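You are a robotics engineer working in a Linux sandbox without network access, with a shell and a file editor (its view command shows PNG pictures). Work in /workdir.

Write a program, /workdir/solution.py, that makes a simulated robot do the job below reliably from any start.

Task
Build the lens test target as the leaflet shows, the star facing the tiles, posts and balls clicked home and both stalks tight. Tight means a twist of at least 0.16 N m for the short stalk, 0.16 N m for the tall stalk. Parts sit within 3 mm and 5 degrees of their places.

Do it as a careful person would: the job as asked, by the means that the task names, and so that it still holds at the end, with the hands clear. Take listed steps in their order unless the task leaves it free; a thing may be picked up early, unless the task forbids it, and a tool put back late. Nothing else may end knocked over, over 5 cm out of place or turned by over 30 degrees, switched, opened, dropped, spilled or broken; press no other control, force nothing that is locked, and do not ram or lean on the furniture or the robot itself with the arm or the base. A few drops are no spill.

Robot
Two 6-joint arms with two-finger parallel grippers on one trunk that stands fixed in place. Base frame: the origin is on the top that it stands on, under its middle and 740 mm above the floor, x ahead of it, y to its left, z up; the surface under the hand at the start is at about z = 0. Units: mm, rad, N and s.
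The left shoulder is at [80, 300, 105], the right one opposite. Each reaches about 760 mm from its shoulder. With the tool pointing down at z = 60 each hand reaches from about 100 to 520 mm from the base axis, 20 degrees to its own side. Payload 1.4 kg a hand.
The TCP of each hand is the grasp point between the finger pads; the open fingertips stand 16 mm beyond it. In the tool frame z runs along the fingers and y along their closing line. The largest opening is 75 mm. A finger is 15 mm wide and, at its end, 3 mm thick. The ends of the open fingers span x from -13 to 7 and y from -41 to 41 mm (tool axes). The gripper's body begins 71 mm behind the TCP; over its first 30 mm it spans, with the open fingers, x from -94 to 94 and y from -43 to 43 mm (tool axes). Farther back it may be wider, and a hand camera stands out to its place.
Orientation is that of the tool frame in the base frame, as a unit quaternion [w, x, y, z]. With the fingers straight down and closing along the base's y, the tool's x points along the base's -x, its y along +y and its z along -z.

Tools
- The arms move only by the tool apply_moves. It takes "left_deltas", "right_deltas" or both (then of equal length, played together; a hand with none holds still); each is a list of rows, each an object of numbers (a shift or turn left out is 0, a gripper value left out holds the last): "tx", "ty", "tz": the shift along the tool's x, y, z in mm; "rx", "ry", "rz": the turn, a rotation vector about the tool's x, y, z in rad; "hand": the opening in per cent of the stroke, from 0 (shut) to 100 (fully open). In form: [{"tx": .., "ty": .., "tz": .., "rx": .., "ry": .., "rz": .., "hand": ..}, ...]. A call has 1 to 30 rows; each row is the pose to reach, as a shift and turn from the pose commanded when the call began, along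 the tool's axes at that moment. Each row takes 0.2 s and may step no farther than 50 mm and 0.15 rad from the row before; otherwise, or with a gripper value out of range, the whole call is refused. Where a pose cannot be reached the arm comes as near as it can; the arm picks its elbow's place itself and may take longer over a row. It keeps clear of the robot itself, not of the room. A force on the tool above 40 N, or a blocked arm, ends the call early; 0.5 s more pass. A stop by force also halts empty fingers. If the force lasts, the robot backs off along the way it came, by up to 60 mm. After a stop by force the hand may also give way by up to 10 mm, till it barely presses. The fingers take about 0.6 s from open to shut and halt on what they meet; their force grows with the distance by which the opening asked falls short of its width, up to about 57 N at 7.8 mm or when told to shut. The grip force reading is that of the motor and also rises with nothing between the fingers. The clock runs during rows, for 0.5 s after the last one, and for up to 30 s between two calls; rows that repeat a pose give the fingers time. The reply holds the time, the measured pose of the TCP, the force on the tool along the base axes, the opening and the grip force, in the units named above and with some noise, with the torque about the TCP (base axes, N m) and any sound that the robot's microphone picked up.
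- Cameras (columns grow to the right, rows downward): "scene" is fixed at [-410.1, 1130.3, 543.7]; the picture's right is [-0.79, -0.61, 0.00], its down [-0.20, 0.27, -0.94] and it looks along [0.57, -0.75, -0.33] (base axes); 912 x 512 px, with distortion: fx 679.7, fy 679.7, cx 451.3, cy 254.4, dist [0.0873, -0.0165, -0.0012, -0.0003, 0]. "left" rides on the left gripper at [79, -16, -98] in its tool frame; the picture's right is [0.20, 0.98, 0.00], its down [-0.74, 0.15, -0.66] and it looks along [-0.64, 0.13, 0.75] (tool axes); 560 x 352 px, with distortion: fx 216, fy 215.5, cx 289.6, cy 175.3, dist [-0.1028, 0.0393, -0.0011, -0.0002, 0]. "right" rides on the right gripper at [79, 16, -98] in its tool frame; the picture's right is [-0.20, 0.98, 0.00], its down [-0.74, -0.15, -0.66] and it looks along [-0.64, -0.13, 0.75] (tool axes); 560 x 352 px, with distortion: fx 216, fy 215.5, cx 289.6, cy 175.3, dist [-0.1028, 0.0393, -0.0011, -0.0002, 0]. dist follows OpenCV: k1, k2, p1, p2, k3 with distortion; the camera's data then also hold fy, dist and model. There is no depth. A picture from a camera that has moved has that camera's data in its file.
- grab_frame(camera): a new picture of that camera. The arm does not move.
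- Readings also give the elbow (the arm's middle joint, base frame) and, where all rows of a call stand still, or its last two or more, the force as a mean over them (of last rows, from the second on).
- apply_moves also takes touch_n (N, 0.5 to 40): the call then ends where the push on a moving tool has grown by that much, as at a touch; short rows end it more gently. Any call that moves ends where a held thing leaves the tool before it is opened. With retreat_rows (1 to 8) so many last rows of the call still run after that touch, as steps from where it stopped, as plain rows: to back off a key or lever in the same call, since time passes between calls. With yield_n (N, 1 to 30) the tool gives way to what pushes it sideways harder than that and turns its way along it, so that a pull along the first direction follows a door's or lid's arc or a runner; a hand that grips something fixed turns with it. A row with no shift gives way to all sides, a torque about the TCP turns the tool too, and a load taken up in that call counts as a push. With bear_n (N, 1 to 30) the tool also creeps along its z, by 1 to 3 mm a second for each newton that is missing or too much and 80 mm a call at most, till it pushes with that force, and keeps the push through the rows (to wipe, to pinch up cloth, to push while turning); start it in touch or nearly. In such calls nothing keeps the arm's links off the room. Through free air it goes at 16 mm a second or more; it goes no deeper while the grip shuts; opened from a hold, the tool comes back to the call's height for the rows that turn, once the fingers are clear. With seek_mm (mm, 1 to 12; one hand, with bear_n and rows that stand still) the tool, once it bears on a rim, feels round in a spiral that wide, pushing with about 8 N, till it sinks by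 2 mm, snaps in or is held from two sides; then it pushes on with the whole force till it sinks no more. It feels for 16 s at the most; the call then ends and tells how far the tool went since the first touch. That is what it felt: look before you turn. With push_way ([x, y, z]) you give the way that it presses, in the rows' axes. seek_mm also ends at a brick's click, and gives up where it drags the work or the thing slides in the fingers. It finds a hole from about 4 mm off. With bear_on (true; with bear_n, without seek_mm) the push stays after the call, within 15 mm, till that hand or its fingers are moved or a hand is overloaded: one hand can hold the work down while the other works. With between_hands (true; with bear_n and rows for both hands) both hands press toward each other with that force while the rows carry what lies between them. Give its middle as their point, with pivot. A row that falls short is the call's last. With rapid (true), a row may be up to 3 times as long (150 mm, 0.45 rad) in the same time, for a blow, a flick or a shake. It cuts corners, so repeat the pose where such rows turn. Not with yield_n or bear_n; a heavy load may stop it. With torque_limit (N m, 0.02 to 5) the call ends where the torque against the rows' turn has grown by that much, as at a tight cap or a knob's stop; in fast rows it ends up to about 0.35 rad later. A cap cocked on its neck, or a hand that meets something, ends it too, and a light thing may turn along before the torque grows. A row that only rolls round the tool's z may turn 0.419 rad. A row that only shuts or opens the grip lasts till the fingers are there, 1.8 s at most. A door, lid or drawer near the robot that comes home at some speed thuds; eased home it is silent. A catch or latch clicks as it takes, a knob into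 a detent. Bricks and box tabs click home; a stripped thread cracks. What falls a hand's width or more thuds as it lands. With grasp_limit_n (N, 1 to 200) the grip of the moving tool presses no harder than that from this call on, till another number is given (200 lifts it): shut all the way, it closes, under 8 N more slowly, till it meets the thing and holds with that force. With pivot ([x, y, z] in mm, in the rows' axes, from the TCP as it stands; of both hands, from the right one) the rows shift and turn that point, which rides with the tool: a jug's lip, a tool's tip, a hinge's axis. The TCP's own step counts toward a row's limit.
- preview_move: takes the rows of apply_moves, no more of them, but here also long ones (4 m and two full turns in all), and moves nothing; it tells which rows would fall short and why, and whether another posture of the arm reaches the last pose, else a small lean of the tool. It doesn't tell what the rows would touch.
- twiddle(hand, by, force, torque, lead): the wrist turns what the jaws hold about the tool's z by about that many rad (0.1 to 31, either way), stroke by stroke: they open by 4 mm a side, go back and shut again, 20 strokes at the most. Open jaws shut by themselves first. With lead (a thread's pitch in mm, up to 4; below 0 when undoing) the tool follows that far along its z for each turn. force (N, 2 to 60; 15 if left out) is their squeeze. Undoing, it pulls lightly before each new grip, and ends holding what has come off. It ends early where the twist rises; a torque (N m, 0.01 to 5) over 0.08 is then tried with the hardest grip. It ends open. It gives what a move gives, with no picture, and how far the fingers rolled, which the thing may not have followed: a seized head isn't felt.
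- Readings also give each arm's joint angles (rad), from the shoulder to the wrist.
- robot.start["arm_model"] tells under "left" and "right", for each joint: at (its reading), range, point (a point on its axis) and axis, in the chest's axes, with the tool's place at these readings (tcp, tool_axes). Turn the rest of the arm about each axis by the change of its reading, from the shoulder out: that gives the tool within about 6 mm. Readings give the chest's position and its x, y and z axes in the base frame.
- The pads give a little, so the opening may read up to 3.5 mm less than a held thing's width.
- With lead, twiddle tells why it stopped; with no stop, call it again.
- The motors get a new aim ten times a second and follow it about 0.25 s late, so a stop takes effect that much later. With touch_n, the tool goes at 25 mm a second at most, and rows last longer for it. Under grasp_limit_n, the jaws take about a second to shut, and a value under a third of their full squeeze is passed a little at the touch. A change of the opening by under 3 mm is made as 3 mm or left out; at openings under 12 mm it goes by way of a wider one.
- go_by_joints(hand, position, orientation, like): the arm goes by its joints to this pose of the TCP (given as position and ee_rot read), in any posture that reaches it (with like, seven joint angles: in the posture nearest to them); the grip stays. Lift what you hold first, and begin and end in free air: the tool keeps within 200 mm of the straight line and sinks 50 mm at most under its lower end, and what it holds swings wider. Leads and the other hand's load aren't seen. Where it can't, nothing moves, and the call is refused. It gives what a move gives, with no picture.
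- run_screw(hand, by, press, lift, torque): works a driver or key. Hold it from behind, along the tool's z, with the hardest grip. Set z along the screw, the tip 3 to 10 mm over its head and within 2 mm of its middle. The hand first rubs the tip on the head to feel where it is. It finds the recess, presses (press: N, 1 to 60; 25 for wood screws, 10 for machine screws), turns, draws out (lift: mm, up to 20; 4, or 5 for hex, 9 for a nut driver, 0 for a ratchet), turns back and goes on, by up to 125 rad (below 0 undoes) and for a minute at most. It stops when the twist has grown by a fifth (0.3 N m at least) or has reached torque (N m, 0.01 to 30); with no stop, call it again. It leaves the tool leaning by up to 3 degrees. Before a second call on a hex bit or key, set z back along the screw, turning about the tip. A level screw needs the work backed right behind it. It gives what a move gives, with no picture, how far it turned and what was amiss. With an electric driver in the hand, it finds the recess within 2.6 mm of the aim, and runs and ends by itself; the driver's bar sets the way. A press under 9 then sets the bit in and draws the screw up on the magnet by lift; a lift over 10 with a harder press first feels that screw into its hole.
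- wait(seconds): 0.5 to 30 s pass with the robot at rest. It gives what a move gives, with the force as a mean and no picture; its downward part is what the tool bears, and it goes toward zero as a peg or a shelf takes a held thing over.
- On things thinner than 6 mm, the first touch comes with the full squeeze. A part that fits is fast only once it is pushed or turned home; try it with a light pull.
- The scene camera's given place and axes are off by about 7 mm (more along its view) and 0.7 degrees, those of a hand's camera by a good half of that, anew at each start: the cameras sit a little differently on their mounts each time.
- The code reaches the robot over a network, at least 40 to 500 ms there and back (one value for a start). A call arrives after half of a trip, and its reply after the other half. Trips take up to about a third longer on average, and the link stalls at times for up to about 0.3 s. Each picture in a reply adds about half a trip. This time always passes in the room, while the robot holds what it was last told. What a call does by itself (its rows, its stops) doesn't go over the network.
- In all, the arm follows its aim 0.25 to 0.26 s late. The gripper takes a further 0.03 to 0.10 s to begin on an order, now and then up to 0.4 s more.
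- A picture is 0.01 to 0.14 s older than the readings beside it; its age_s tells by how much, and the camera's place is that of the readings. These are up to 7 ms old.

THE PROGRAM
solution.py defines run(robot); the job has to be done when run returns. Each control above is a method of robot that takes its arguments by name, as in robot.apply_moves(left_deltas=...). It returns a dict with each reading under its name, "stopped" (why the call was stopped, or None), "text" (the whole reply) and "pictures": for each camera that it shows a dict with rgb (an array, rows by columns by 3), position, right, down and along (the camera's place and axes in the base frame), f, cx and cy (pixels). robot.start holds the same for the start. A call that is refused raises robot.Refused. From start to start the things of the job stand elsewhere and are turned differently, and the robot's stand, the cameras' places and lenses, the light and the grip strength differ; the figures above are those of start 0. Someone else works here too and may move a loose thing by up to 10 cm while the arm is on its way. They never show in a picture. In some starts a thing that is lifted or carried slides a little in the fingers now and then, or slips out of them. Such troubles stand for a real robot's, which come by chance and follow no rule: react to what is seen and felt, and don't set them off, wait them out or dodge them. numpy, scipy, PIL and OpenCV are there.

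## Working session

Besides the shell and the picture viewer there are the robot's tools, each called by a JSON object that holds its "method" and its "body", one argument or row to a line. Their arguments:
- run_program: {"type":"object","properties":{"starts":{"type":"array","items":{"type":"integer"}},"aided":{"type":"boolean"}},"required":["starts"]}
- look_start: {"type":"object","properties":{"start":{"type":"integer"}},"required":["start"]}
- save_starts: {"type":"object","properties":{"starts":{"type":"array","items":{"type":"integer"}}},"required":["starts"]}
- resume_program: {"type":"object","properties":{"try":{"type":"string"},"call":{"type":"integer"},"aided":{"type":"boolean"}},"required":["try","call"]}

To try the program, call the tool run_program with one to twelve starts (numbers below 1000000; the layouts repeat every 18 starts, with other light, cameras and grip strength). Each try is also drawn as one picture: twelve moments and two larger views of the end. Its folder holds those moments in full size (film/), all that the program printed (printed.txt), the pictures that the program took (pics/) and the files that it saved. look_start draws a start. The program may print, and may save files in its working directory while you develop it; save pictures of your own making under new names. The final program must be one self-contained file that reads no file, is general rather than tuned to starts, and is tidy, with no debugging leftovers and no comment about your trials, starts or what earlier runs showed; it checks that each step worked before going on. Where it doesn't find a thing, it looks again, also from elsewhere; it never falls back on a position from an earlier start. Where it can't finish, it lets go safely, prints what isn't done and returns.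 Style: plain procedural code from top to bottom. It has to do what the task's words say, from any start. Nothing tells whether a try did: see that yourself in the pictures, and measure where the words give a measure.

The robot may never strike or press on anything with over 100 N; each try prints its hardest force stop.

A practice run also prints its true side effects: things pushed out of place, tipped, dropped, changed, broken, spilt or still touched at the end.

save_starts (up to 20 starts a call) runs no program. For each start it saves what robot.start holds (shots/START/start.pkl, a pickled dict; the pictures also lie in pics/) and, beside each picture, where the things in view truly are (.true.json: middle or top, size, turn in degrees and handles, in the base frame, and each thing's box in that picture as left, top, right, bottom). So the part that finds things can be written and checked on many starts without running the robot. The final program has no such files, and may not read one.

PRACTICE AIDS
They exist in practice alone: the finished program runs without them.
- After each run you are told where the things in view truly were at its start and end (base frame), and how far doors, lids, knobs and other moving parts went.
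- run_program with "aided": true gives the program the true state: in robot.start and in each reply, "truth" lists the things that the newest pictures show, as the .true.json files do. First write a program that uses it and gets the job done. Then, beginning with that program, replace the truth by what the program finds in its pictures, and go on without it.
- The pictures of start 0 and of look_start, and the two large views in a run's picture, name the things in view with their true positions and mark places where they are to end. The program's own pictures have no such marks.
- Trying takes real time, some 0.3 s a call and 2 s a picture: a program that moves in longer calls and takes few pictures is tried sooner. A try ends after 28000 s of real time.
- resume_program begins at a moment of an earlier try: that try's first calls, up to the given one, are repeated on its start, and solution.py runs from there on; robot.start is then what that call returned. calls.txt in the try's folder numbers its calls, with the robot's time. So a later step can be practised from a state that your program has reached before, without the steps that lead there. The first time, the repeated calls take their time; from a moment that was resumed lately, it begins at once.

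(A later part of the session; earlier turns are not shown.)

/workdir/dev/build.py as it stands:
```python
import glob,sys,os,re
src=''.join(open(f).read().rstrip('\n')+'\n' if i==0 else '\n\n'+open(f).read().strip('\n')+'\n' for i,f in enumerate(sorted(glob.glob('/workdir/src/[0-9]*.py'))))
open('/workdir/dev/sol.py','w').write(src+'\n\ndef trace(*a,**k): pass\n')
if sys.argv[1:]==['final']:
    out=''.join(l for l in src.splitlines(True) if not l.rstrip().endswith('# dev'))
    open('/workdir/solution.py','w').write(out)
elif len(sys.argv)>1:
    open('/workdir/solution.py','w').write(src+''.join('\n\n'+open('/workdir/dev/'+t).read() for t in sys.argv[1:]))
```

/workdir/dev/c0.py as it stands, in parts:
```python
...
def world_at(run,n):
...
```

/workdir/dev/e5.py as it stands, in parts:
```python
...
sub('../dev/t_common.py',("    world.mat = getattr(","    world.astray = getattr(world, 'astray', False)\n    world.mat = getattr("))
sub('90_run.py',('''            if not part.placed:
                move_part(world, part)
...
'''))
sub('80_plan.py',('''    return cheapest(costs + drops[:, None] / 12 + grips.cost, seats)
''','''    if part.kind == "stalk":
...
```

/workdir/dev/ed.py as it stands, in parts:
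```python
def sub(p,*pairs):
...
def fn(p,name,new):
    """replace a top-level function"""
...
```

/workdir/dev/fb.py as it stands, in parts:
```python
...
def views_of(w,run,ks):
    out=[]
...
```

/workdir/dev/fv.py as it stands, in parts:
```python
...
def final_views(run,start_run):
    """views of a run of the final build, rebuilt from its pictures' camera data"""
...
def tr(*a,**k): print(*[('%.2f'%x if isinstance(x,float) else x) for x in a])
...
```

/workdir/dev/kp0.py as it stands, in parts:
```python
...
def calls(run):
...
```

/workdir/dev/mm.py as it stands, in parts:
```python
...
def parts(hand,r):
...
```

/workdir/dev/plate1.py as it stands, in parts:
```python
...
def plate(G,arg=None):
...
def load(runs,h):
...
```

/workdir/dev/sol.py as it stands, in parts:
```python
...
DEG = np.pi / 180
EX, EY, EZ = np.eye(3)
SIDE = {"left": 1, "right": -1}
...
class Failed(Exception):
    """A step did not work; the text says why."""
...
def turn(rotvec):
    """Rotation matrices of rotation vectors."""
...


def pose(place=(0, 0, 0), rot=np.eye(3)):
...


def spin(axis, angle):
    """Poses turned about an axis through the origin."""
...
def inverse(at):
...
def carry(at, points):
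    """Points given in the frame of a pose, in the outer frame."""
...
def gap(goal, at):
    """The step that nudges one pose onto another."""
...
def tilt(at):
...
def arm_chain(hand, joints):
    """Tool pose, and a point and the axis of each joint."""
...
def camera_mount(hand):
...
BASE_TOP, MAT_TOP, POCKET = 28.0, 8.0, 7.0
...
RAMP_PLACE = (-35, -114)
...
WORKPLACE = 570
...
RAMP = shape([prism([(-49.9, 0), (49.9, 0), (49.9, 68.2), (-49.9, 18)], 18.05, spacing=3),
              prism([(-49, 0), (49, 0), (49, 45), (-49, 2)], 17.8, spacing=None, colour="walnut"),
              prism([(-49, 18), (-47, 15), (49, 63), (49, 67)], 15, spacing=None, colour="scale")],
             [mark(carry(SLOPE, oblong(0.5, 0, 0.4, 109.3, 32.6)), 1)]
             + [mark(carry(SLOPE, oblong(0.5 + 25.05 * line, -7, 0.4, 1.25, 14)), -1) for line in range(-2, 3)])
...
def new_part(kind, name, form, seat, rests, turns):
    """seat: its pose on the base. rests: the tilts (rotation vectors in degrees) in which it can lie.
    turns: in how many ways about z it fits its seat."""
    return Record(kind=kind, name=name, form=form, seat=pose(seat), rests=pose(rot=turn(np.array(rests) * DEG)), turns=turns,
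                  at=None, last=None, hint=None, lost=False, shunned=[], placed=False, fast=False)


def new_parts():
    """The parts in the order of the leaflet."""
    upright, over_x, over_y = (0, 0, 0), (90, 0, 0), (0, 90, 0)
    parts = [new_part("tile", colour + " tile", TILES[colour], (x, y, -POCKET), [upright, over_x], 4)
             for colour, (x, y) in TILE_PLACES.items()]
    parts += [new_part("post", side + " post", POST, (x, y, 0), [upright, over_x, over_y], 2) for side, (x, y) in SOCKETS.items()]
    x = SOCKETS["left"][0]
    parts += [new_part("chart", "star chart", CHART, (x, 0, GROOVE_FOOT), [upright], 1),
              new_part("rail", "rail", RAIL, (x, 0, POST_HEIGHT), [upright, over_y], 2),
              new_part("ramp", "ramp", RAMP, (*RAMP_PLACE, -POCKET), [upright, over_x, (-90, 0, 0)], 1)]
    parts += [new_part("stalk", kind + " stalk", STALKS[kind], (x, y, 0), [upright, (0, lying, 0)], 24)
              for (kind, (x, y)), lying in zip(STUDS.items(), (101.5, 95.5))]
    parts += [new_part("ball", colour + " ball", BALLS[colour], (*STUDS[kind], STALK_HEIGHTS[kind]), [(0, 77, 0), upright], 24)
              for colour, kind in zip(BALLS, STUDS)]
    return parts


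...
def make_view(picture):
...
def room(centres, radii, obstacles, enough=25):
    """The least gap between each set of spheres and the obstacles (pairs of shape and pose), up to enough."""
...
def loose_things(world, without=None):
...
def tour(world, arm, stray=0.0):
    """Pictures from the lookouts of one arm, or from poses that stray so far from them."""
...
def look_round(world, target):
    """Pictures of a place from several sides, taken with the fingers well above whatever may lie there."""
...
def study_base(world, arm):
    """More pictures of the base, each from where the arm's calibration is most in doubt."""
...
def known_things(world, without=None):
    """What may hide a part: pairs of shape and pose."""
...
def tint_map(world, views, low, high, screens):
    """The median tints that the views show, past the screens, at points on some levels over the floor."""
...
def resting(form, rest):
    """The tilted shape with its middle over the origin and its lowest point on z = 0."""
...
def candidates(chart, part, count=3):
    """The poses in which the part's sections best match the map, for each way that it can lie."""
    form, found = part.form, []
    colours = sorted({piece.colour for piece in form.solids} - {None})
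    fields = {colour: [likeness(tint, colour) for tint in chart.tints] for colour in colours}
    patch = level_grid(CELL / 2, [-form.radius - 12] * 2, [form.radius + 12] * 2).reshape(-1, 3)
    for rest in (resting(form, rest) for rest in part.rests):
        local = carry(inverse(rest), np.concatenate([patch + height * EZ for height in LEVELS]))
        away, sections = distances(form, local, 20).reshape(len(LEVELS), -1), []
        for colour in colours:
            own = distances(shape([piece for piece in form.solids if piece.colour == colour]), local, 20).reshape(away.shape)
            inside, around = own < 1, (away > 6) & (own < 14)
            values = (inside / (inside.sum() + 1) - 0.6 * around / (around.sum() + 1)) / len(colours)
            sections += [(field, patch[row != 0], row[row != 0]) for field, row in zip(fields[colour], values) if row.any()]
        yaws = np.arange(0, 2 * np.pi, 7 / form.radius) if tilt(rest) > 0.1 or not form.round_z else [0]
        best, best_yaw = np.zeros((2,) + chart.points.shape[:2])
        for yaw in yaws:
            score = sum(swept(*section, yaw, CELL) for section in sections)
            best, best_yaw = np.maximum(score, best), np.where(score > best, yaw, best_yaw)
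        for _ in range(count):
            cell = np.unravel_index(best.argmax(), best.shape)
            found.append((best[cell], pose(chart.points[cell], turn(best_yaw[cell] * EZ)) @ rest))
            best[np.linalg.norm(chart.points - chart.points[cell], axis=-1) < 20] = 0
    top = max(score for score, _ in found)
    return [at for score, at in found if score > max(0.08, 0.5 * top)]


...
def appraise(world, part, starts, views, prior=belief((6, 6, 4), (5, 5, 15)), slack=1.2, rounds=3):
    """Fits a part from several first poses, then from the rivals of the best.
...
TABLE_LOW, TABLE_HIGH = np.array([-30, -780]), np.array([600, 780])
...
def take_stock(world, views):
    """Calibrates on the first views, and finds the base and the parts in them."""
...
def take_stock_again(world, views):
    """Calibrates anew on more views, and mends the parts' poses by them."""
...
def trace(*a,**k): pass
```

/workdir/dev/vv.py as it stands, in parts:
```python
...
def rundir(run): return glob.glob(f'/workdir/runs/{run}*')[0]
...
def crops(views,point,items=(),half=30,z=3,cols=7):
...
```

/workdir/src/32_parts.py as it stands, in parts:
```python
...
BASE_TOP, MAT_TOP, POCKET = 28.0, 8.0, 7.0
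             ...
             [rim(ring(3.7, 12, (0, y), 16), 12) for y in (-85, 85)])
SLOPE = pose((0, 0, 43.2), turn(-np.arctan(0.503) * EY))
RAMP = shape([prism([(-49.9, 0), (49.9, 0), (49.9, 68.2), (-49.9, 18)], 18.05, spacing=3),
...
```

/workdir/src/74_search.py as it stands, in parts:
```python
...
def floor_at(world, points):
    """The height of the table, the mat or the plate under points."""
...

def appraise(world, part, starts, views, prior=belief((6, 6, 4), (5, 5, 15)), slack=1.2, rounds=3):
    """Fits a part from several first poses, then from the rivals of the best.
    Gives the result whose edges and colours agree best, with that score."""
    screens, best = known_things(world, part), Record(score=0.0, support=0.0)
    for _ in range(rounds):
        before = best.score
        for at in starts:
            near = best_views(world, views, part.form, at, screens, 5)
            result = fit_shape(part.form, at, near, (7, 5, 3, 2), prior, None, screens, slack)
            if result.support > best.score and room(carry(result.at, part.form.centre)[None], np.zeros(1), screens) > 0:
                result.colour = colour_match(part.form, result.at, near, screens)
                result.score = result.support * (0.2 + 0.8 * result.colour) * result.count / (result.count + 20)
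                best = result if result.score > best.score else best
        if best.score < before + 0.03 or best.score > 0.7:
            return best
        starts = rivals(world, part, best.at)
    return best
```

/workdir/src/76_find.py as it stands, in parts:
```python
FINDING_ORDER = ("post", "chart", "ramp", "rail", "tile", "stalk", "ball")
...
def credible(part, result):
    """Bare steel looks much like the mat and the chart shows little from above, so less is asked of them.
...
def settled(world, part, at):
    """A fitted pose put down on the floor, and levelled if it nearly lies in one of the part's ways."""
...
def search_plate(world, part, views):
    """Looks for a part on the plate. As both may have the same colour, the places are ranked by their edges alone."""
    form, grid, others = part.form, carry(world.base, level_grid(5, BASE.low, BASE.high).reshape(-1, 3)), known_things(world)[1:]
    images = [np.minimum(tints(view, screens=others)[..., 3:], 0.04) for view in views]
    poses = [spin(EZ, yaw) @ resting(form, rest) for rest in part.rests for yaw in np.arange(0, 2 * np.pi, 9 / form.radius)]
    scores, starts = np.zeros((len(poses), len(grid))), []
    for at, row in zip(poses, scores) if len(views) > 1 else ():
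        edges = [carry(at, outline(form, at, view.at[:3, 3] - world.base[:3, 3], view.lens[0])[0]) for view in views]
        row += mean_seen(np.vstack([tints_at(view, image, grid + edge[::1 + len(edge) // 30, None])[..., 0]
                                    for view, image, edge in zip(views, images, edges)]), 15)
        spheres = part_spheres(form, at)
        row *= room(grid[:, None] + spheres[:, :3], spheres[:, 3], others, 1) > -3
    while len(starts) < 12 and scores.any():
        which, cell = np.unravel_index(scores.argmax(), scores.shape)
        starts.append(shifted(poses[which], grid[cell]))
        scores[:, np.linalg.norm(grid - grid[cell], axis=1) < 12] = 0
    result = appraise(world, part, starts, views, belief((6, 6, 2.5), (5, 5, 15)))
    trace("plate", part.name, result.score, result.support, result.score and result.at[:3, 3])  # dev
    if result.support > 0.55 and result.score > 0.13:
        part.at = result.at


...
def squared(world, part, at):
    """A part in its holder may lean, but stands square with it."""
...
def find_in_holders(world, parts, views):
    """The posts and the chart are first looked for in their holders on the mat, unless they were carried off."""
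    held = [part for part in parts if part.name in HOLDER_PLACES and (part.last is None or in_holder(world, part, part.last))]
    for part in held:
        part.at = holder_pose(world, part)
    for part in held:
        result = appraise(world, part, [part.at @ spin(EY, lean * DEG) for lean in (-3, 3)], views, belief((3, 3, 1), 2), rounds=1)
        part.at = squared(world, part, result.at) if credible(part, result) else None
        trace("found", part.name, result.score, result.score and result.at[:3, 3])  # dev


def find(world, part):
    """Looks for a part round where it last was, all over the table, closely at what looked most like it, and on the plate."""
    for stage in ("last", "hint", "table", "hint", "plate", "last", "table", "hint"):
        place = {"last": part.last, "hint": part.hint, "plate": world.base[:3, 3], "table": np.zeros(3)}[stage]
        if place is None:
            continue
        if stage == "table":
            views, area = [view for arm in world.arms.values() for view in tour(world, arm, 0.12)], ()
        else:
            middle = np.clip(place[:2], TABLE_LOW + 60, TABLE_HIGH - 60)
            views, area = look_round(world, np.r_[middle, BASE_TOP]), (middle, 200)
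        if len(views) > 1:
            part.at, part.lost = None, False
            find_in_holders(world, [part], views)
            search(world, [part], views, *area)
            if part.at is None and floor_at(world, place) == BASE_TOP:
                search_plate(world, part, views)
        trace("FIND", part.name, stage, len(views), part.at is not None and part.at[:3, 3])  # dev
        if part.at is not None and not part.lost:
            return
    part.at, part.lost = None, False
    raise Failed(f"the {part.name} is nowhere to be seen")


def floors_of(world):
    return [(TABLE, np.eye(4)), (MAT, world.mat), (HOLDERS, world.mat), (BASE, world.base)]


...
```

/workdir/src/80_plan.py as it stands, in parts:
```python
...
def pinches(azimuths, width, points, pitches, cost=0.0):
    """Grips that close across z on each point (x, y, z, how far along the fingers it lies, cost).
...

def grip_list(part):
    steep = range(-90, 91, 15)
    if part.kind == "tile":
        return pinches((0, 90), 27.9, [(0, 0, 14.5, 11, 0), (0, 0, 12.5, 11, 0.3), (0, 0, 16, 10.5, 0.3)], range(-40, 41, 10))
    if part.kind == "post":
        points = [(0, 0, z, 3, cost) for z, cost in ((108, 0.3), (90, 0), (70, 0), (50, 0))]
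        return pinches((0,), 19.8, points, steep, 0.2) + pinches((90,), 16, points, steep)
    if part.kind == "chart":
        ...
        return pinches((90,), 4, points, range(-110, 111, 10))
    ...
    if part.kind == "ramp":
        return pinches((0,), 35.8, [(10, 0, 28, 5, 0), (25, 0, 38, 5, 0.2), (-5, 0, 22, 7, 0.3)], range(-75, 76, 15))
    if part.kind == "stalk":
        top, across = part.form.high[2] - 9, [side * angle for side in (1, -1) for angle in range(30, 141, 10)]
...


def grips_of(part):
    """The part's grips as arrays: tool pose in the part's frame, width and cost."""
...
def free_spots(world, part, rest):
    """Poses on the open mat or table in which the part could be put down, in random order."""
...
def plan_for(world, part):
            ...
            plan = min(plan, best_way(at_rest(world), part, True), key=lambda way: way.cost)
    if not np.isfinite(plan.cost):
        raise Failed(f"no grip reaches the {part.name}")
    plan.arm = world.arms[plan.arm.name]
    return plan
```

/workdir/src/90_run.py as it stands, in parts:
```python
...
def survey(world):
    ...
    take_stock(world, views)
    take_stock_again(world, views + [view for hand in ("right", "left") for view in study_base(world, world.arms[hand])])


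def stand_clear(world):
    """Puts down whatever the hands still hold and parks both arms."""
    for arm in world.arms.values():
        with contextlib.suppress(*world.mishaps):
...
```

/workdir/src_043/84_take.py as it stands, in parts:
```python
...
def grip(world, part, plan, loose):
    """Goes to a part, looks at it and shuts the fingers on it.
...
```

```bash
cd /workdir/dev; export OMP_NUM_THREADS=1; cat > f3.py <<'E'
from fv import *
w0,V0=views_of('045_start101',1,52)
# how the given camera pose relates to the joint readings
for h in SIDE:
    C=calls('045_start101')
    fs=sorted((f[:-4] for f in glob.glob(rundir('045_start101')+'/pics/*.png') if '/000_' not in f),key=lambda f:int(f.split('/')[-1].split('_')[0]))[:20]
    M=[]
    for v,f in zip(V0,fs):
        if v.hand==h:
            p=json.load(open(f+'.json'));p['rgb']=v.rgb
            M.append(gap(inverse(arm_chain(h,v.joints)[0])@make_view(p).at,camera_mount(h)))
    print(h,np.mean(M,0)/[1,1,1,DEG,DEG,DEG],np.std(M,0)/[1,1,1,DEG,DEG,DEG])
seed=int(sys.argv[1])
for k in range(seed,seed+4):
    w,V=final_views('044_start101','045_start101');r=np.random.default_rng(k)
    for a,b in zip(V0[:20],V): b.width,b.play=a.width+r.normal()*.1,a.play
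    for b in V: b.joints=b.joints+r.normal(size=6)*0.0005
    sol.trace=lambda *a,**k: tr(*a) if 'black' in a[1] or 'tall stalk' in a[1] else None
    w.parts=[p for p in w.parts if p.kind in('post','chart','ramp') or p.name in('black tile','tall stalk')]
    take_stock(w,V[:20]);print(w.base[:3,3],[len(a.sightings) for a in w.arms.values()],[a.white for a in w.arms.values()])
    take_stock_again(w,V[:32])
E
python3 f3.py 0 > /tmp/o0 & python3 f3.py 10 > /tmp/o1; wait; cat /tmp/o0 /tmp/o1
```

```text
left [-0.06 -0.3   0.05  0.01 -0.    0.04] [0.56 0.55 0.58 0.07 0.06 0.07]
right [-0.22 -0.21  0.31  0.01  0.03  0.02] [0.49 0.6  0.3  0.05 0.05 0.07]
found black tile 0.67 [463.02 539.69   4.45]
found tall stalk 0.49 [ 342.01 -143.62    6.  ]
[376.14 131.59  28.  ] [8, 5] [array([ 0.05, -0.14], dtype=float32), array([-0. , -0.1], dtype=float32)]
again black tile 0.69 [  -0.92   -0.59   -2.33    0.67    2.25 -179.84]
again tall stalk 0.50 [ 0.29 -0.37 -0.32 -0.   -0.01  0.  ]
found black tile 0.67 [463.22 539.49   4.64]
found tall stalk 0.49 [ 341.86 -144.1     5.87]
[375.97 131.36  28.  ] [8, 5] [array([ 0.05, -0.14], dtype=float32), array([-0. , -0.1], dtype=float32)]
again black tile 0.69 [-0.67 -0.51 -2.38  1.41 -0.58  0.11]
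again tall stalk 0.50 [ 0.15 -0.04 -0.4  -0.01 -0.04  0.  ]
found black tile 0.67 [463.3  540.47   4.39]
found tall stalk 0.49 [ 342.92 -142.87    5.92]
[376.48 132.45  28.  ] [8, 5] [array([ 0.05, -0.14], dtype=float32), array([-0. , -0.1], dtype=float32)]
again black tile 0.69 [-0.69 -0.41 -2.79  1.45 -0.51  0.18]
again tall stalk 0.50 [ 0.12 -0.24 -0.32 -0.03 -0.04  0.  ]
found black tile 0.67 [462.99 539.27   4.24]
found tall stalk 0.49 [ 341.92 -143.79    6.15]
[376.02 131.25  28.  ] [8, 5] [array([ 0.05, -0.14], dtype=float32), array([-0. , -0.1], dtype=float32)]
again black tile 0.69 [-0.76 -0.62 -2.51  1.43 -0.47  0.16]
again tall stalk 0.50 [ 0.28 -0.31 -0.48 -0.02 -0.06  0.  ]
left [-0.06 -0.3   0.05  0.01 -0.    0.04] [0.56 0.55 0.58 0.07 0.06 0.07]
right [-0.22 -0.21  0.31  0.01  0.03  0.02] [0.49 0.6  0.3  0.05 0.05 0.07]
found black tile 0.67 [463.77 539.37   4.43]
found tall stalk 0.49 [ 342.22 -143.91    5.86]
[376.37 131.4   28.  ] [8, 5] [array([ 0.05, -0.14], dtype=float32), array([-0. , -0.1], dtype=float32)]
again black tile 0.69 [-0.72 -0.55 -2.43  1.42 -0.55  0.11]
again tall stalk 0.50 [-0.15  0.11 -0.43  0.06  0.03  0.  ]
found black tile 0.68 [464.68 540.79   4.68]
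found tall stalk 0.50 [ 343.47 -143.22    5.48]
[377.33 132.92  28.  ] [8, 5] [array([ 0.05, -0.14], dtype=float32), array([-0. , -0.1], dtype=float32)]
again black tile 0.69 [-0.72 -0.22 -2.38  1.45 -0.63  0.15]
again tall stalk 0.50 [-0.44  0.53 -0.47 -0.01 -0.01  0.  ]
found black tile 0.67 [463.29 539.26   4.43]
found tall stalk 0.49 [ 342.04 -144.28    6.12]
[376.1  131.14  28.  ] [8, 5] [array([ 0.05, -0.14], dtype=float32), array([-0. , -0.1], dtype=float32)]
again black tile 0.69 [-0.58 -0.59 -2.5   0.7  -1.6  90.13]
again tall stalk 0.50 [ 0.28 -0.07 -0.41 -0.01 -0.07  0.  ]
found black tile 0.26 [ 346.48 -138.52   25.31]
found tall stalk 0.15 [443.75 536.69  30.49]
[376.11 131.45  28.  ] [8, 5] [array([ 0.05, -0.14], dtype=float32), array([-0. , -0.1], dtype=float32)]
again black tile 0.20 [-16.44  -5.91   1.22  -3.89   1.91 157.42]
found black tile 0.67 [463.42 539.14   4.09]
found tall stalk 0.49 [ 341.84 -144.14    6.68]
```

```bash
cd /workdir/dev; export OMP_NUM_THREADS=1; cat > f4.py <<'E'
from fv import *
w0,V0=views_of('045_start101',1,52)
w,V=final_views('044_start101','045_start101');r=np.random.default_rng(13)
for a,b in zip(V0[:20],V): b.width,b.play=a.width+r.normal()*.1,a.play
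for b in V: b.joints=b.joints+r.normal(size=6)*0.0005
w.parts=[p for p in w.parts if p.kind in('post','chart','ramp') or p.name in('black tile','tall stalk')]
take_stock(w,V[:20]);pickle.dump((w,V),open('/tmp/f101.pkl','wb'))
for p in w.parts:
    if p.kind in('tile','stalk','ball'): p.at=None
part=w.parts[0];views=V[:20]
low=np.max([TABLE_LOW, w.mat[:2, 3] - WORKPLACE], 0);high=np.min([TABLE_HIGH, w.mat[:2, 3] + WORKPLACE], 0)
chart=tint_map(w,views,low,high,known_things(w))
for c in (3,6):
  for at in candidates(chart,part,c):
    r=appraise(w,part,[at],views,slack=2.5)
    print(at[:3,3].round(),round(tilt(at)/DEG),round(r.score,2),r.score and (round(r.support,2),round(r.colour,2),r.at[:3,3].round()))
  print()
r=appraise(w,part,candidates(chart,part),views,slack=2.5);print(r.score,r.at[:3,3])
print(crops(views,[464,539,17],[(part.form,pose([464,539,6]))]))
E
python3 f4.py
```

```text
[462. 539.   8.] 0 0.67 (np.float64(0.8), np.float64(0.86), array([463., 540.,   5.]))
[ 342. -142.    8.] 0 0.27 (np.float64(0.41), np.float64(0.63), array([ 331., -147.,   24.]))
[ 231. -100.    8.] 0 0.12 (np.float64(0.31), np.float64(0.26), array([ 230., -101.,   13.]))
[457. 525.  22.] 90 0.68 (np.float64(0.8), np.float64(0.87), array([463., 539.,   5.]))
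[ 347. -138.   22.] 90 0.26 (np.float64(0.39), np.float64(0.63), array([ 346., -139.,   25.]))
[ 347. -162.   22.] 90 0.16 (np.float64(0.35), np.float64(0.35), array([ 350., -164.,   18.]))

[462. 539.   8.] 0 0.67 (np.float64(0.8), np.float64(0.86), array([463., 540.,   5.]))
[ 342. -142.    8.] 0 0.27 (np.float64(0.41), np.float64(0.63), array([ 331., -147.,   24.]))
[ 231. -100.    8.] 0 0.12 (np.float64(0.31), np.float64(0.26), array([ 230., -101.,   13.]))
[261. 515.   8.] 0 0.4 (np.float64(0.89), np.float64(0.34), array([261., 518.,   9.]))
[457. 525.  22.] 90 0.68 (np.float64(0.8), np.float64(0.87), array([463., 539.,   5.]))
[ 347. -138.   22.] 90 0.26 (np.float64(0.39), np.float64(0.63), array([ 346., -139.,   25.]))
[ 347. -162.   22.] 90 0.16 (np.float64(0.35), np.float64(0.35), array([ 350., -164.,   18.]))
[ 248. -110.   22.] 90 0.15 (np.float64(0.33), np.float64(0.35), array([ 240., -104.,    9.]))

0.261798249997655 [ 346.48 -138.52   25.31]
9
```

View /tmp/a.png

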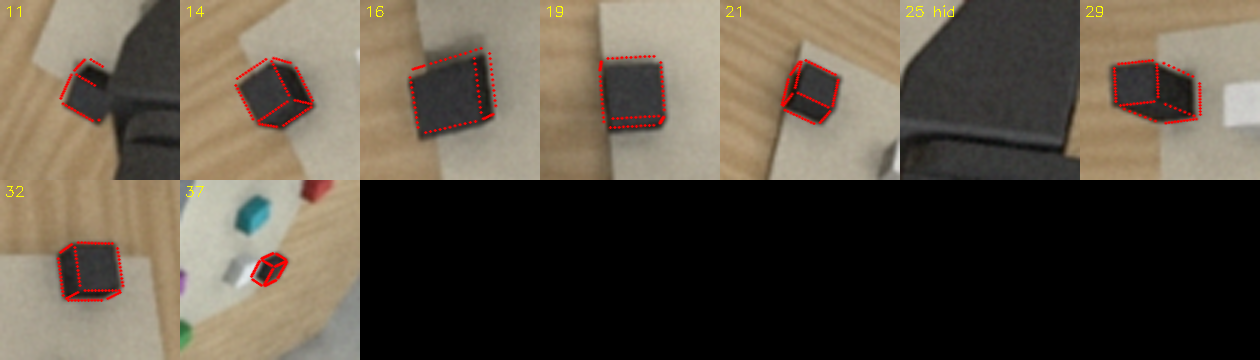

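```bash
cd /workdir/runs; python3 - <<'E'
import glob,re,collections,numpy as np
D=collections.defaultdict(list)
for f in glob.glob('03[4-9]*/trace.txt')+glob.glob('04*/trace.txt'):
    first=None
    for l in open(f):
        m=re.match(r'(\d+) (found|again|spot) ([a-z ]+?) (\d\.\d\d)',l)
        if m:
            n=int(m[1]);first=first or n
            st='first' if n==first else ('again' if m[2]=='again' else 'spot' if m[2]=='spot' else 'refind' if n>110 else 'second')
            nm=m[3]; nm=nm if nm in('black tile','grey tile','white tile') or 'tile' not in nm else 'tile'
            D[nm.replace('left ','').replace('right ',''),st].append(float(m[4]))
for k in sorted(D): print(k,len(D[k]),np.percentile(D[k],[0,3,10,50,90]).round(2))
E
```

```text
('black tile', 'again') 55 [0.38 0.46 0.57 0.68 0.75]
('black tile', 'first') 55 [0.39 0.44 0.61 0.7  0.76]
('black tile', 'second') 7 [0.39 0.39 0.4  0.54 0.67]
('black tile', 'spot') 68 [0.   0.09 0.18 0.42 0.55]
('grey ball', 'again') 55 [0.38 0.47 0.54 0.63 0.7 ]
('grey ball', 'first') 56 [0.26 0.43 0.54 0.63 0.7 ]
('grey ball', 'refind') 15 [0.51 0.51 0.51 0.55 0.67]
('grey ball', 'spot') 79 [0.04 0.1  0.16 0.45 0.64]
('grey tile', 'again') 55 [0.51 0.54 0.56 0.66 0.72]
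('grey tile', 'first') 55 [0.53 0.55 0.62 0.66 0.71]
('grey tile', 'refind') 3 [0.44 0.45 0.47 0.59 0.6 ]
('grey tile', 'spot') 58 [0.   0.1  0.41 0.5  0.64]
('mirror ball', 'again') 50 [0.21 0.26 0.36 0.42 0.48]
('mirror ball', 'first') 55 [0.14 0.15 0.2  0.41 0.48]
('mirror ball', 'refind') 107 [0.   0.   0.04 0.08 0.25]
('mirror ball', 'second') 5 [0.07 0.08 0.11 0.2  0.41]
('mirror ball', 'spot') 88 [0.05 0.09 0.12 0.3  0.46]
('post', 'first') 110 [0.12 0.14 0.14 0.17 0.2 ]
('post', 'second') 110 [0.11 0.13 0.14 0.17 0.2 ]
('post', 'spot') 110 [0.08 0.1  0.11 0.15 0.29]
('rail', 'again') 55 [0.45 0.6  0.62 0.74 0.8 ]
('rail', 'first') 55 [0.64 0.65 0.68 0.74 0.79]
('rail', 'refind') 5 [0.   0.   0.   0.06 0.51]
('rail', 'spot') 71 [0.18 0.29 0.35 0.57 0.73]
('ramp', 'again') 55 [0.45 0.47 0.49 0.53 0.58]
('ramp', 'first') 55 [0.44 0.45 0.49 0.53 0.57]
('ramp', 'refind') 1 [0.61 0.61 0.61 0.61 0.61]
('ramp', 'spot') 74 [0.07 0.33 0.34 0.42 0.53]
('short stalk', 'again') 55 [0.42 0.43 0.47 0.53 0.62]
('short stalk', 'first') 56 [0.4  0.42 0.46 0.52 0.62]
('short stalk', 'refind') 2 [0.38 0.38 0.39 0.41 0.43]
('short stalk', 'spot') 110 [0.07 0.2  0.25 0.35 0.48]
('star chart', 'first') 55 [0.41 0.41 0.45 0.51 0.61]
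('star chart', 'second') 55 [0.42 0.42 0.44 0.53 0.61]
('star chart', 'spot') 98 [0.08 0.1  0.12 0.2  0.38]
('tall stalk', 'again') 55 [0.42 0.43 0.45 0.54 0.65]
('tall stalk', 'first') 55 [0.38 0.41 0.45 0.54 0.7 ]
('tall stalk', 'refind') 5 [0.47 0.48 0.5  0.56 0.59]
('tall stalk', 'spot') 112 [0.15 0.25 0.31 0.4  0.51]
('tile', 'again') 330 [0.58 0.68 0.71 0.79 0.83]
('tile', 'first') 330 [0.57 0.7  0.73 0.79 0.85]
('tile', 'refind') 15 [0.   0.   0.   0.   0.83]
('tile', 'spot') 359 [0.   0.3  0.49 0.65 0.7 ]
('white tile', 'again') 55 [0.49 0.51 0.56 0.61 0.66]
('white tile', 'first') 55 [0.52 0.53 0.55 0.61 0.68]
('white tile', 'refind') 2 [0.59 0.59 0.6  0.62 0.64]
('white tile', 'spot') 58 [0.18 0.21 0.36 0.46 0.58]
```

```bash
cd /workdir/dev; cat ed.py; cat > e1.py <<'E'
from ed import *
sub('32_parts.py',
 ('[upright, over_x, (-90, 0, 0)], 1)]','''
                       [upright, over_x, (-90, 0, 0), over_y, (0, -153.3, 0)], 1)]'''),
 ('RAMP, (*RAMP_PLACE, -POCKET), \n','RAMP, (*RAMP_PLACE, -POCKET),\n'),
 ('at=None, last=None, hint=None,','at=None, score=0.0, last=None, hint=None,'))
sub('74_search.py',
 ('return [at for score, at in found if score > max(0.08, 0.5 * top)]','return [at for score, at in sorted(found, key=lambda pair: -pair[0]) if score > max(0.08, 0.5 * top)]'))
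E
python3 e1.py; cat ../src/76_find.py | sed -n 1,140p | grep -n "" | sed -n 1,45p; python3 build.py; python3 - <<'E'
from sol import *
for r in new_parts()[13].rests:
    a=resting(RAMP,r);print(np.sort(carry(a,RAMP.solids[0].corners)[:,2]).round(1))
E
```

```text
def sub(p,*pairs):
    p='/workdir/src/'+p;s=open(p).read()
    for a,b in pairs:
        assert a in s,(p,a)
        s=s.replace(a,b)
    open(p,'w').write(s)
def fn(p,name,new):
    """replace a top-level function"""
    import re
    p='/workdir/src/'+p;s=open(p).read()
    m=re.search(r'^def %s\(.*?(?=^\S|\Z)'%name,s[0:],re.S|re.M) 
    i=s.index('def %s('%name) if s.startswith('def %s('%name) else s.index('\ndef %s('%name)+1
    m=re.search(r'\n\n\n(?=\S)',s[i:]);j=i+m.start()+1 if m else len(s)
    s=s[:i]+(new.strip('\n')+'\n' if new.strip() else '')+(s[j:] if new.strip() else s[j:].lstrip('\n'))
    open(p,'w').write(s)
1:
2:
3:FINDING_ORDER = ("post", "chart", "ramp", "rail", "tile", "stalk", "ball")
4:TABLE_LOW, TABLE_HIGH = np.array([-30, -780]), np.array([600, 780])
5:
6:
7:def credible(part, result):
8:    """Bare steel looks much like the mat and the chart shows little from above, so less is asked of them.
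9:    Clear edges make up for a doubtful colour."""
10:    return result.score > {"post": 0.09, "chart": 0.15}.get(part.kind, 0.2) or result.support > 0.65 and result.colour > 0.1
11:
12:
13:def settled(world, part, at):
14:    """A fitted pose put down on the floor, and levelled if it nearly lies in one of the part's ways."""
15:    centre = pose(part.form.centre)
16:    for rest in part.rests:
17:        up = at[:3, :3] @ rest[2, :3]
18:        if part.form.round_z:
19:            up = unit(at[:3, 2] * rest[2, 2] + unit(EZ - at[:3, 2] * at[2, 2]) * np.hypot(*rest[2, :2]))
20:        if np.linalg.norm(up - EZ) * part.form.radius < 2.5:
21:            at = pose((at @ centre)[:3, 3], swing(up, EZ) @ at[:3, :3]) @ inverse(centre)
22:    spheres = part_spheres(part.form, at)
23:    return shifted(at, (floor_at(world, spheres[:, :3]) - spheres[:, 2] + spheres[:, 3]).max() * EZ)
24:
25:
26:def search(world, parts, views, middle=np.zeros(2), reach=2000):
27:    """Looks in the views, within reach of a place on the table, for those of the parts that have no pose.
28:    Of a part that is not found, it notes what looked most like it."""
29:    low = np.max([middle - reach, TABLE_LOW, world.mat[:2, 3] - WORKPLACE], 0)
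30:    high = np.min([middle + reach, TABLE_HIGH, world.mat[:2, 3] + WORKPLACE], 0)
31:    for kind in FINDING_ORDER:
32:        alike = [part for part in parts if part.kind == kind and part.at is None]
33:        chart = tint_map(world, views, low, high, known_things(world)) if alike else None
34:        for part in alike:
35:            result = appraise(world, part, candidates(chart, part), views, slack=2.5)
36:            part.at = squared(world, part, settled(world, part, result.at)) if credible(part, result) else None
37:            part.hint = result.at[:3, 3] if result.score else None
38:            trace("found", part.name, result.score, result.score and result.at[:3, 3])  # dev
39:
40:
41:def search_plate(world, part, views):
42:    """Looks for a part on the plate. As both may have the same colour, the places are ranked by their edges alone."""
43:    form, grid, others = part.form, carry(world.base, level_grid(5, BASE.low, BASE.high).reshape(-1, 3)), known_things(world)[1:]
44:    images = [np.minimum(tints(view, screens=others)[..., 3:], 0.04) for view in views]
45:    poses = [spin(EZ, yaw) @ resting(form, rest) for rest in part.rests for yaw in np.arange(0, 2 * np.pi, 9 / form.radius)]
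[ 0.   0.   0.   0.  18.  18.  68.2 68.2]
[ 0.   0.   0.   0.  36.1 36.1 36.1 36.1]
[ 0.   0.   0.   0.  36.1 36.1 36.1 36.1]
[ 0.   0.   0.   0.  99.8 99.8 99.8 99.8]
[ 0.   0.   0.   0.  16.1 16.1 60.9 60.9]
```

```bash
cd /workdir/dev; cat > e2.py <<'E'
from ed import *
sub('76_find.py',('TABLE_LOW, TABLE_HIGH = np.array([-30, -780]), np.array([600, 780])\n','TABLE_LOW, TABLE_HIGH = np.array([-30, -780]), np.array([600, 780])\nCONVINCING = 0.35\n'))
fn('76_find.py','search','''
def best_find(world, part, chart, views):
    """The best of the fits from the part's candidate poses on a map."""
    best = Record(score=0.0, support=0.0)
    for at in candidates(chart, part):
        if best.score < 0.5:
            best = max(best, appraise(world, part, [at], views, slack=2.5), key=lambda result: result.score)
    return best


def search(world, parts, views, middle=np.zeros(2), reach=2000):
    """Looks in the views, within reach of a place on the table, for those of the parts that have no pose.
    The clearest finds claim their places first. Of a part that is not found, it notes what looked most like it."""
    low = np.max([middle - reach, TABLE_LOW, world.mat[:2, 3] - WORKPLACE], 0)
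    high = np.min([middle + reach, TABLE_HIGH, world.mat[:2, 3] + WORKPLACE], 0)
    for least, kind in itertools.product((CONVINCING, 0)[len(parts) == 1:], FINDING_ORDER):
        alike = [part for part in parts if part.kind == kind and part.at is None]
        chart = tint_map(world, views, low, high, known_things(world)) if alike else None
        for part, result in sorted([(part, best_find(world, part, chart, views)) for part in alike], key=lambda pair: -pair[1].score):
            part.hint = result.at[:3, 3] if result.score else None
            if result.score > least and credible(part, result) and is_vacant(part.form, result.at, loose_things(world)):
                part.at, part.score = squared(world, part, settled(world, part, result.at)), result.score
            trace("found", part.name, result.score, result.score and result.at[:3, 3], part.at is not None)  # dev
''')
sub('74_search.py',('if result.support > best.score and room(carry(result.at, part.form.centre)[None], np.zeros(1), screens) > 0:','if result.support > best.score and is_vacant(part.form, result.at, screens):'),
('def appraise(','''def is_vacant(form, at, things):
    """Whether the middle of a shape lies outside all the things."""
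    return room(carry(at, form.centre)[None], np.zeros(1), things) > 0


def appraise('''))
sub('76_find.py',('''    if result.support > 0.55 and result.score > 0.13:
        part.at = result.at''','''    if result.support > 0.55 and result.score > 0.13:
        part.at, part.score = result.at, max(result.score, 0.6 * result.support)'''),
('''        part.at = squared(world, part, result.at) if credible(part, result) else None
''','''        part.at, part.score = squared(world, part, result.at) if credible(part, result) else None, CONVINCING + result.score
'''))
fn('76_find.py','find','''
def find(world, part):
    """Looks for a part round where it last was, all over the table, closely at what looked most like it, and on the plate.
    It looks further after a doubtful find, the more so if the hand has missed the part before, and keeps the best."""
    best, enough = Record(at=None, score=0.0), CONVINCING * (1 + (len(part.shunned) > 1))
    for number, stage in enumerate(("last", "hint", "table", "hint", "plate", "last", "table", "hint")):
        place = {"last": part.last, "hint": part.hint, "plate": world.base[:3, 3], "table": np.zeros(3)}[stage]
        if place is None or best.score > (enough if number < 5 else 0):
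            continue
        if stage == "table":
            views, area = [view for arm in world.arms.values() for view in tour(world, arm, 0.12)], ()
        else:
            middle = np.clip(place[:2], TABLE_LOW + 60, TABLE_HIGH - 60)
            views, area = look_round(world, np.r_[middle, BASE_TOP]), (middle, 200)
        if len(views) > 1:
            part.at = None
            find_in_holders(world, [part], views)
            search(world, [part], views, *area)
            if (part.at is None or part.score < CONVINCING) and floor_at(world, place) == BASE_TOP:
                search_plate(world, part, views)
            best = Record(at=part.at, score=part.score) if part.at is not None and part.score > best.score else best
            part.at = best.at
        trace("FIND", part.name, stage, len(views), best.score, best.at is not None and best.at[:3, 3])  # dev
    part.at, part.lost = best.at, False
    if part.at is None:
        raise Failed(f"the {part.name} is nowhere to be seen")
''')
sub('80_plan.py',('''        return pinches((0,), 35.8, [(10, 0, 28, 5, 0), (25, 0, 38, 5, 0.2), (-5, 0, 22, 7, 0.3)], range(-75, 76, 15))
''','''        points = [(10, 0, 28, 5, 0), (25, 0, 38, 5, 0.2), (-5, 0, 22, 7, 0.3), (36, 0, 46, 7, 0.8), (-25, 0, 15, 9, 0.8)]
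        return pinches((0,), 35.8, points, range(-180, 180, 15)) + wedge_pinches()
'''),
('def grip_list(','''def wedge_pinches():
    """Grips for a ramp that lies on its side: across its foot and its slope, with the fingers' straight edges towards its high end."""
    half = SLOPE_ANGLE / 2
    middle = pose((-SLOPE[2, 3] / np.tan(SLOPE_ANGLE), 0, 0), turn(-half * EY))
    return [(middle @ spin(EX, side * np.pi / 2) @ pose((far - 6, 0, -3)), 2 * far * np.tan(half), 2)
            for side in (1, -1) for far in (80, 95)]


def grip_list('''),
('''    if not np.isfinite(plan.cost):
        raise Failed(f"no grip''','''    if not np.isfinite(plan.cost):
        part.lost, part.last = True, part.at[:3, 3]
        raise Failed(f"no grip'''))
sub('32_parts.py',('SLOPE = pose((0, 0, 43.2), turn(-np.arctan(0.503) * EY))','SLOPE_ANGLE = np.arctan(0.503)\nSLOPE = pose((0, 0, 43.2), turn(-SLOPE_ANGLE * EY))'),
('(0, -153.3, 0)]','(0, SLOPE_ANGLE / DEG - 180, 0)]'))
sub('90_run.py',('''study_base(world, world.arms[hand])])
''','''study_base(world, world.arms[hand])])
    for part in world.parts:
        with contextlib.suppress(Failed):
            if part.at is None:
                find(world, part)
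'''))
E
python3 e2.py; python3 build.py; cat p0.py | head -40
cat > r1.py <<'E'
from vv import *
import time
w=world_at('045_start105',430)
w=world_at('045_start105',[int(l.split()[0]) for l in open(rundir('045_start105')+'/trace.txt') if 'saved ramp' in l][0])
part=w.parts[13];print(part.at[:3,3],part.placed,len(grips_of(part).at))
for k,rest in enumerate(part.rests):
    for at in itertools.islice(free_spots(w,part,rest),4):
        part.at=at;t=time.time()
        try: p=plan_for(w,part);print(k,at[:3,3].round(),p.arm.name,round(p.cost,1),'spot' if p.spot is not None else 'meet' if p.passing else 'direct',p.askew,round(p.width,1),p.grip[:3,3],p.grip[:3,2],p.passing and (part.grips.at[p.passing.second][:3,3],part.grips.at[p.passing.second][:3,2]),round(time.time()-t))
        except Failed as e: print(k,at[:3,3].round(),e)
E
OMP_NUM_THREADS=1 python3 r1.py
```

```text
from d2 import *
_t=open('/workdir/dev/t_common.py').read();exec(_t[_t.index('def _renew'):_t.index('def _load')])
def pit(g): return round(np.arccos(-g[2,2].clip(-1,1))/DEG)
def prep(n):
    w,V=det(n)
    for p in w.parts: p.placed=False
    _renew(w)
    for a in w.arms.values(): a.joints=mirrored(a.name,PARKED)
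    for p in w.parts:
        if p.name in HOLDER_PLACES: p.at=pose(np.r_[p.at[:2,3],MAT_TOP],w.base[:3,:3])
        elif p.at is not None: p.at=settled(w,p,p.at)
    return w
if __name__=='__main__':
  for n in map(int,sys.argv[1:]):
    w=prep(n);out=[];t=time.time()
    for p in w.parts:
        if p.at is None: continue
        try:
            t1=time.time();pl=plan_for(w,p);t1=time.time()-t1
            (pl.cost>2 or pl.spot is not None) and out.append('%s:%s%.1f/%d%s%s'%(p.name[:2]+p.kind[:1],pl.arm.name[0].upper(),pl.cost,pit(inverse(pl.grasp)),'*' if pl.spot is not None else '>%d[%d,%d]'%(pit(p.grips.at[pl.passing.second]),standoff(p,inverse(pl.grasp)),standoff(p,p.grips.at[pl.passing.second])) if pl.passing else '','(%ds)'%t1 if t1>6 else ''))
        except Failed as e: out.append(p.name+' FAIL')
        p.at=w.base@p.seat
    print(n,'%ds'%(time.time()-t),w.base[:2,3].round(),' '.join(out),flush=True)
[ 312.41 -345.58    8.  ] False 190
0 [249. 317.   8.] left 1.5 direct False 35.8 [22.74 -0.   42.57] [ 0.26 -0.   -0.97] None 0
0 [274. 408.   8.] left 5.0 meet False 35.8 [40.24 -0.   51.66] [-0.71  0.   -0.71] (array([-10.66,   0.  ,  26.24]), array([ 0.71,  0.  , -0.71])) 0
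0 [445. 374.   8.] left 5.0 meet False 35.8 [41.66  0.   50.24] [-0.71 -0.   -0.71] (array([-10.66,   0.  ,  26.24]), array([ 0.71,  0.  , -0.71])) 0
0 [339. 338.   8.] left 5.0 meet False 35.8 [41.66  0.   50.24] [-0.71 -0.   -0.71] (array([-10.66,   0.  ,  26.24]), array([ 0.71,  0.  , -0.71])) 0
1 [332. 434.  26.] left 31.1 direct True 38.0 [-20.56   0.7   25.86] [ 0.15 -0.98 -0.09] None 7
1 [ 265. -406.   18.] right 5.0 meet False 38.0 [-13.88   3.    17.09] [-0. -1.  0.] (array([22.74,  0.  , 42.57]), array([ 0.26,  0.  , -0.97])) 0
1 [ 432. -408.   18.] right 35.5 direct True 35.8 [-23.43  19.22   8.57] [ 0.37 -0.43  0.82] None 6
1 [374. 426.  26.] left 6.7 meet False 38.0 [-13.88   3.    17.09] [-0. -1.  0.] (array([22.74,  0.  , 42.57]), array([ 0.26,  0.  , -0.97])) 0
2 [ 210. -435.   18.] right 27.0 direct True 38.0 [-11.09  -3.7   15.27] [ 0.11  0.99 -0.1 ] None 7
2 [ 434. -423.   18.] right 36.8 direct True 35.8 [-29.13 -18.32  20.56] [ 0.85  0.42 -0.31] None 6
2 [ 263. -171.   26.] right 5.8 meet False 38.0 [-13.88  -3.    17.09] [-0.  1.  0.] (array([22.74,  0.  , 42.57]), array([ 0.26,  0.  , -0.97])) 0
2 [414. 361.  26.] left 35.2 direct True 35.8 [-27.17 -19.11  11.26] [0.72 0.47 0.51] None 6
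3 [ 164. -155.   50.] left 5.5 meet False 35.8 [-32.29  -0.     9.63] [ 0.87 -0.    0.5 ] (array([ 7.74,  0.  , 32.57]), array([ 0.26,  0.  , -0.97])) 0
3 [140. -53.  50.] right 5.5 meet False 35.8 [-32.29   0.     9.63] [0.87 0.   0.5 ] (array([ 7.74,  0.  , 32.57]), array([ 0.26,  0.  , -0.97])) 0
3 [317. 427.  58.] left 5.4 meet False 35.8 [-33.43  -0.    11.7 ] [ 0.97 -0.    0.26] (array([22.74,  0.  , 42.57]), array([ 0.26,  0.  , -0.97])) 0
3 [ 272. -380.   50.] right 5.5 meet False 35.8 [-32.29   0.     9.63] [0.87 0.   0.5 ] (array([ 7.74,  0.  , 32.57]), array([ 0.26,  0.  , -0.97])) 0
4 [385. 330.  47.] left 5.8 meet False 35.8 [-16.71  -0.    11.37] [-0.87  0.    0.5 ] (array([22.74,  0.  , 42.57]), array([ 0.26,  0.  , -0.97])) 0
4 [395. 369.  47.] left 6.3 meet False 35.8 [-17.93   0.     9.34] [-0.71 -0.    0.71] (array([21.63,  0.  , 41.83]), array([ 0.5 ,  0.  , -0.87])) 2
4 [290. 371.  47.] left 5.8 meet False 35.8 [-16.71   0.    11.37] [-0.87  0.    0.5 ] (array([22.74,  0.  , 42.57]), array([ 0.26,  0.  , -0.97])) 0
4 [346. 419.  47.] left 5.8 meet False 35.8 [-16.71   0.    11.37] [-0.87  0.    0.5 ] (array([22.74,  0.  , 42.57]), array([ 0.26,  0.  , -0.97])) 0
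```

```bash
cd /workdir/dev; cat > e3.py <<'E'
from ed import *
fn('80_plan.py','wedge_pinches','''
def wedge_pinches():
    """Grips for a ramp that lies on its side, across its foot and its slope so far from where these would meet.
    The fingers' straight or slanted edges bear on them at full length."""
    half = SLOPE_ANGLE / 2
    middle = pose((-SLOPE[2, 3] / np.tan(SLOPE_ANGLE), 0, 0), turn(-half * EY))
    edges = pose((-6, 0, -3)), pose((-14.7, 0, -3)) @ spin(EZ, np.pi) @ spin(EY, -41.5 * DEG)
    return [(middle @ spin(EX, side * np.pi / 2) @ pose(far * EX) @ edge, 2 * far * np.tan(half), 2)
            for side in (1, -1) for far in (65, 80, 95) for edge in edges]
''')
E
python3 e3.py; python3 build.py; sed -i 's/for k,rest in enumerate(part.rests):/for k,rest in list(enumerate(part.rests))[1:3]:/; s/rest),4)/rest),12)/' r1.py; OMP_NUM_THREADS=1 python3 r1.py
```

```text
[ 312.41 -345.58    8.  ] False 198
1 [281. 306.  26.] left 4.8 meet False 30.9 [-28.48   3.    13.62] [-0. -1.  0.] (array([ 7.74,  0.  , 32.57]), array([ 0.26,  0.  , -0.97])) 0
1 [ 369. -381.   18.] right 5.4 meet False 30.9 [-36.94   3.    11.62] [ 0.64 -0.75  0.15] (array([21.63,  0.  , 41.83]), array([ 0.5 ,  0.  , -0.87])) 0
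1 [394. 347.  26.] left 4.7 meet False 30.9 [-36.94   3.    11.62] [ 0.64 -0.75  0.15] (array([ 7.74,  0.  , 32.57]), array([ 0.26,  0.  , -0.97])) 0
1 [326. 303.  26.] left 4.8 meet False 30.9 [-28.48   3.    13.62] [-0. -1.  0.] (array([22.74,  0.  , 42.57]), array([ 0.26,  0.  , -0.97])) 0
1 [410. 366.  26.] left 4.8 meet False 30.9 [-28.48   3.    13.62] [-0. -1.  0.] (array([22.74,  0.  , 42.57]), array([ 0.26,  0.  , -0.97])) 0
1 [410. 328.  26.] left 4.8 meet False 30.9 [-28.48   3.    13.62] [-0. -1.  0.] (array([ 7.74,  0.  , 32.57]), array([ 0.26,  0.  , -0.97])) 0
1 [ 509. -401.   18.] right 6.1 meet False 30.9 [-28.48   3.    13.62] [-0. -1.  0.] (array([21.63,  0.  , 41.83]), array([ 0.5 ,  0.  , -0.87])) 0
1 [ 186. -383.   18.] right 27.3 direct True 30.9 [-20.3    3.51   5.56] [-0.09 -0.99  0.05] None 7
1 [361. 352.  26.] left 25.3 direct True 30.9 [-35.83   6.5   10.57] [ 0.59 -0.79  0.13] None 6
1 [423. 463.  26.] left 4.7 meet False 30.9 [-36.94   3.    11.62] [ 0.64 -0.75  0.15] (array([ 7.74,  0.  , 32.57]), array([ 0.26,  0.  , -0.97])) 0
1 [294. 415.  26.] left 4.7 meet False 30.9 [-36.94   3.    11.62] [ 0.64 -0.75  0.15] (array([ 7.74,  0.  , 32.57]), array([ 0.26,  0.  , -0.97])) 0
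1 [405. 373.  26.] left 4.7 meet False 30.9 [-36.94   3.    11.62] [ 0.64 -0.75  0.15] (array([ 7.74,  0.  , 32.57]), array([ 0.26,  0.  , -0.97])) 0
2 [382. 309.  26.] left 25.3 direct True 30.9 [-35.34  -6.4    9.82] [0.59 0.8  0.15] None 5
2 [283. 426.  26.] left 4.9 meet False 38.0 [-13.88  -3.    17.09] [-0.  1.  0.] (array([22.74,  0.  , 42.57]), array([ 0.26,  0.  , -0.97])) 0
2 [ 391. -377.   18.] right 4.6 meet False 30.9 [-28.48  -3.    13.62] [-0.  1.  0.] (array([ 7.74,  0.  , 32.57]), array([ 0.26,  0.  , -0.97])) 0
2 [477. 329.  26.] left 15.8 spot True 35.8 [ 36.15 -20.    45.34] [-0.47  0.51 -0.72] None 3
2 [ 323. -412.   18.] right 4.7 meet False 30.9 [-36.94  -3.    11.62] [0.64 0.75 0.15] (array([ 7.74,  0.  , 32.57]), array([ 0.26,  0.  , -0.97])) 0
2 [327. 333.  26.] left 5.8 meet False 38.0 [-22.35  -3.    15.08] [0.64 0.75 0.15] (array([22.74,  0.  , 42.57]), array([ 0.26,  0.  , -0.97])) 0
2 [322. 299.  26.] left 4.8 meet False 38.0 [-13.88  -3.    17.09] [-0.  1.  0.] (array([22.74,  0.  , 42.57]), array([ 0.26,  0.  , -0.97])) 0
2 [ 239. -159.   26.] right 4.7 meet False 30.9 [-28.48  -3.    13.62] [-0.  1.  0.] (array([ 7.74,  0.  , 32.57]), array([ 0.26,  0.  , -0.97])) 0
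2 [363. 296.  26.] left 5.8 meet False 30.9 [-36.94  -3.    11.62] [0.64 0.75 0.15] (array([22.74,  0.  , 42.57]), array([ 0.26,  0.  , -0.97])) 0
2 [ 187. -348.   18.] right 10.3 meet False 45.1 [ 0.71 -3.   20.55] [-0.  1.  0.] (array([22.74,  0.  , 42.57]), array([ 0.26,  0.  , -0.97])) 1
2 [358. 352.  26.] left 4.6 meet False 30.9 [-28.48  -3.    13.62] [-0.  1.  0.] (array([ 7.74,  0.  , 32.57]), array([ 0.26,  0.  , -0.97])) 0
2 [447. 379.  26.] left 4.8 meet False 30.9 [-28.48  -3.    13.62] [-0.  1.  0.] (array([ 7.74,  0.  , 32.57]), array([ 0.26,  0.  , -0.97])) 0
```

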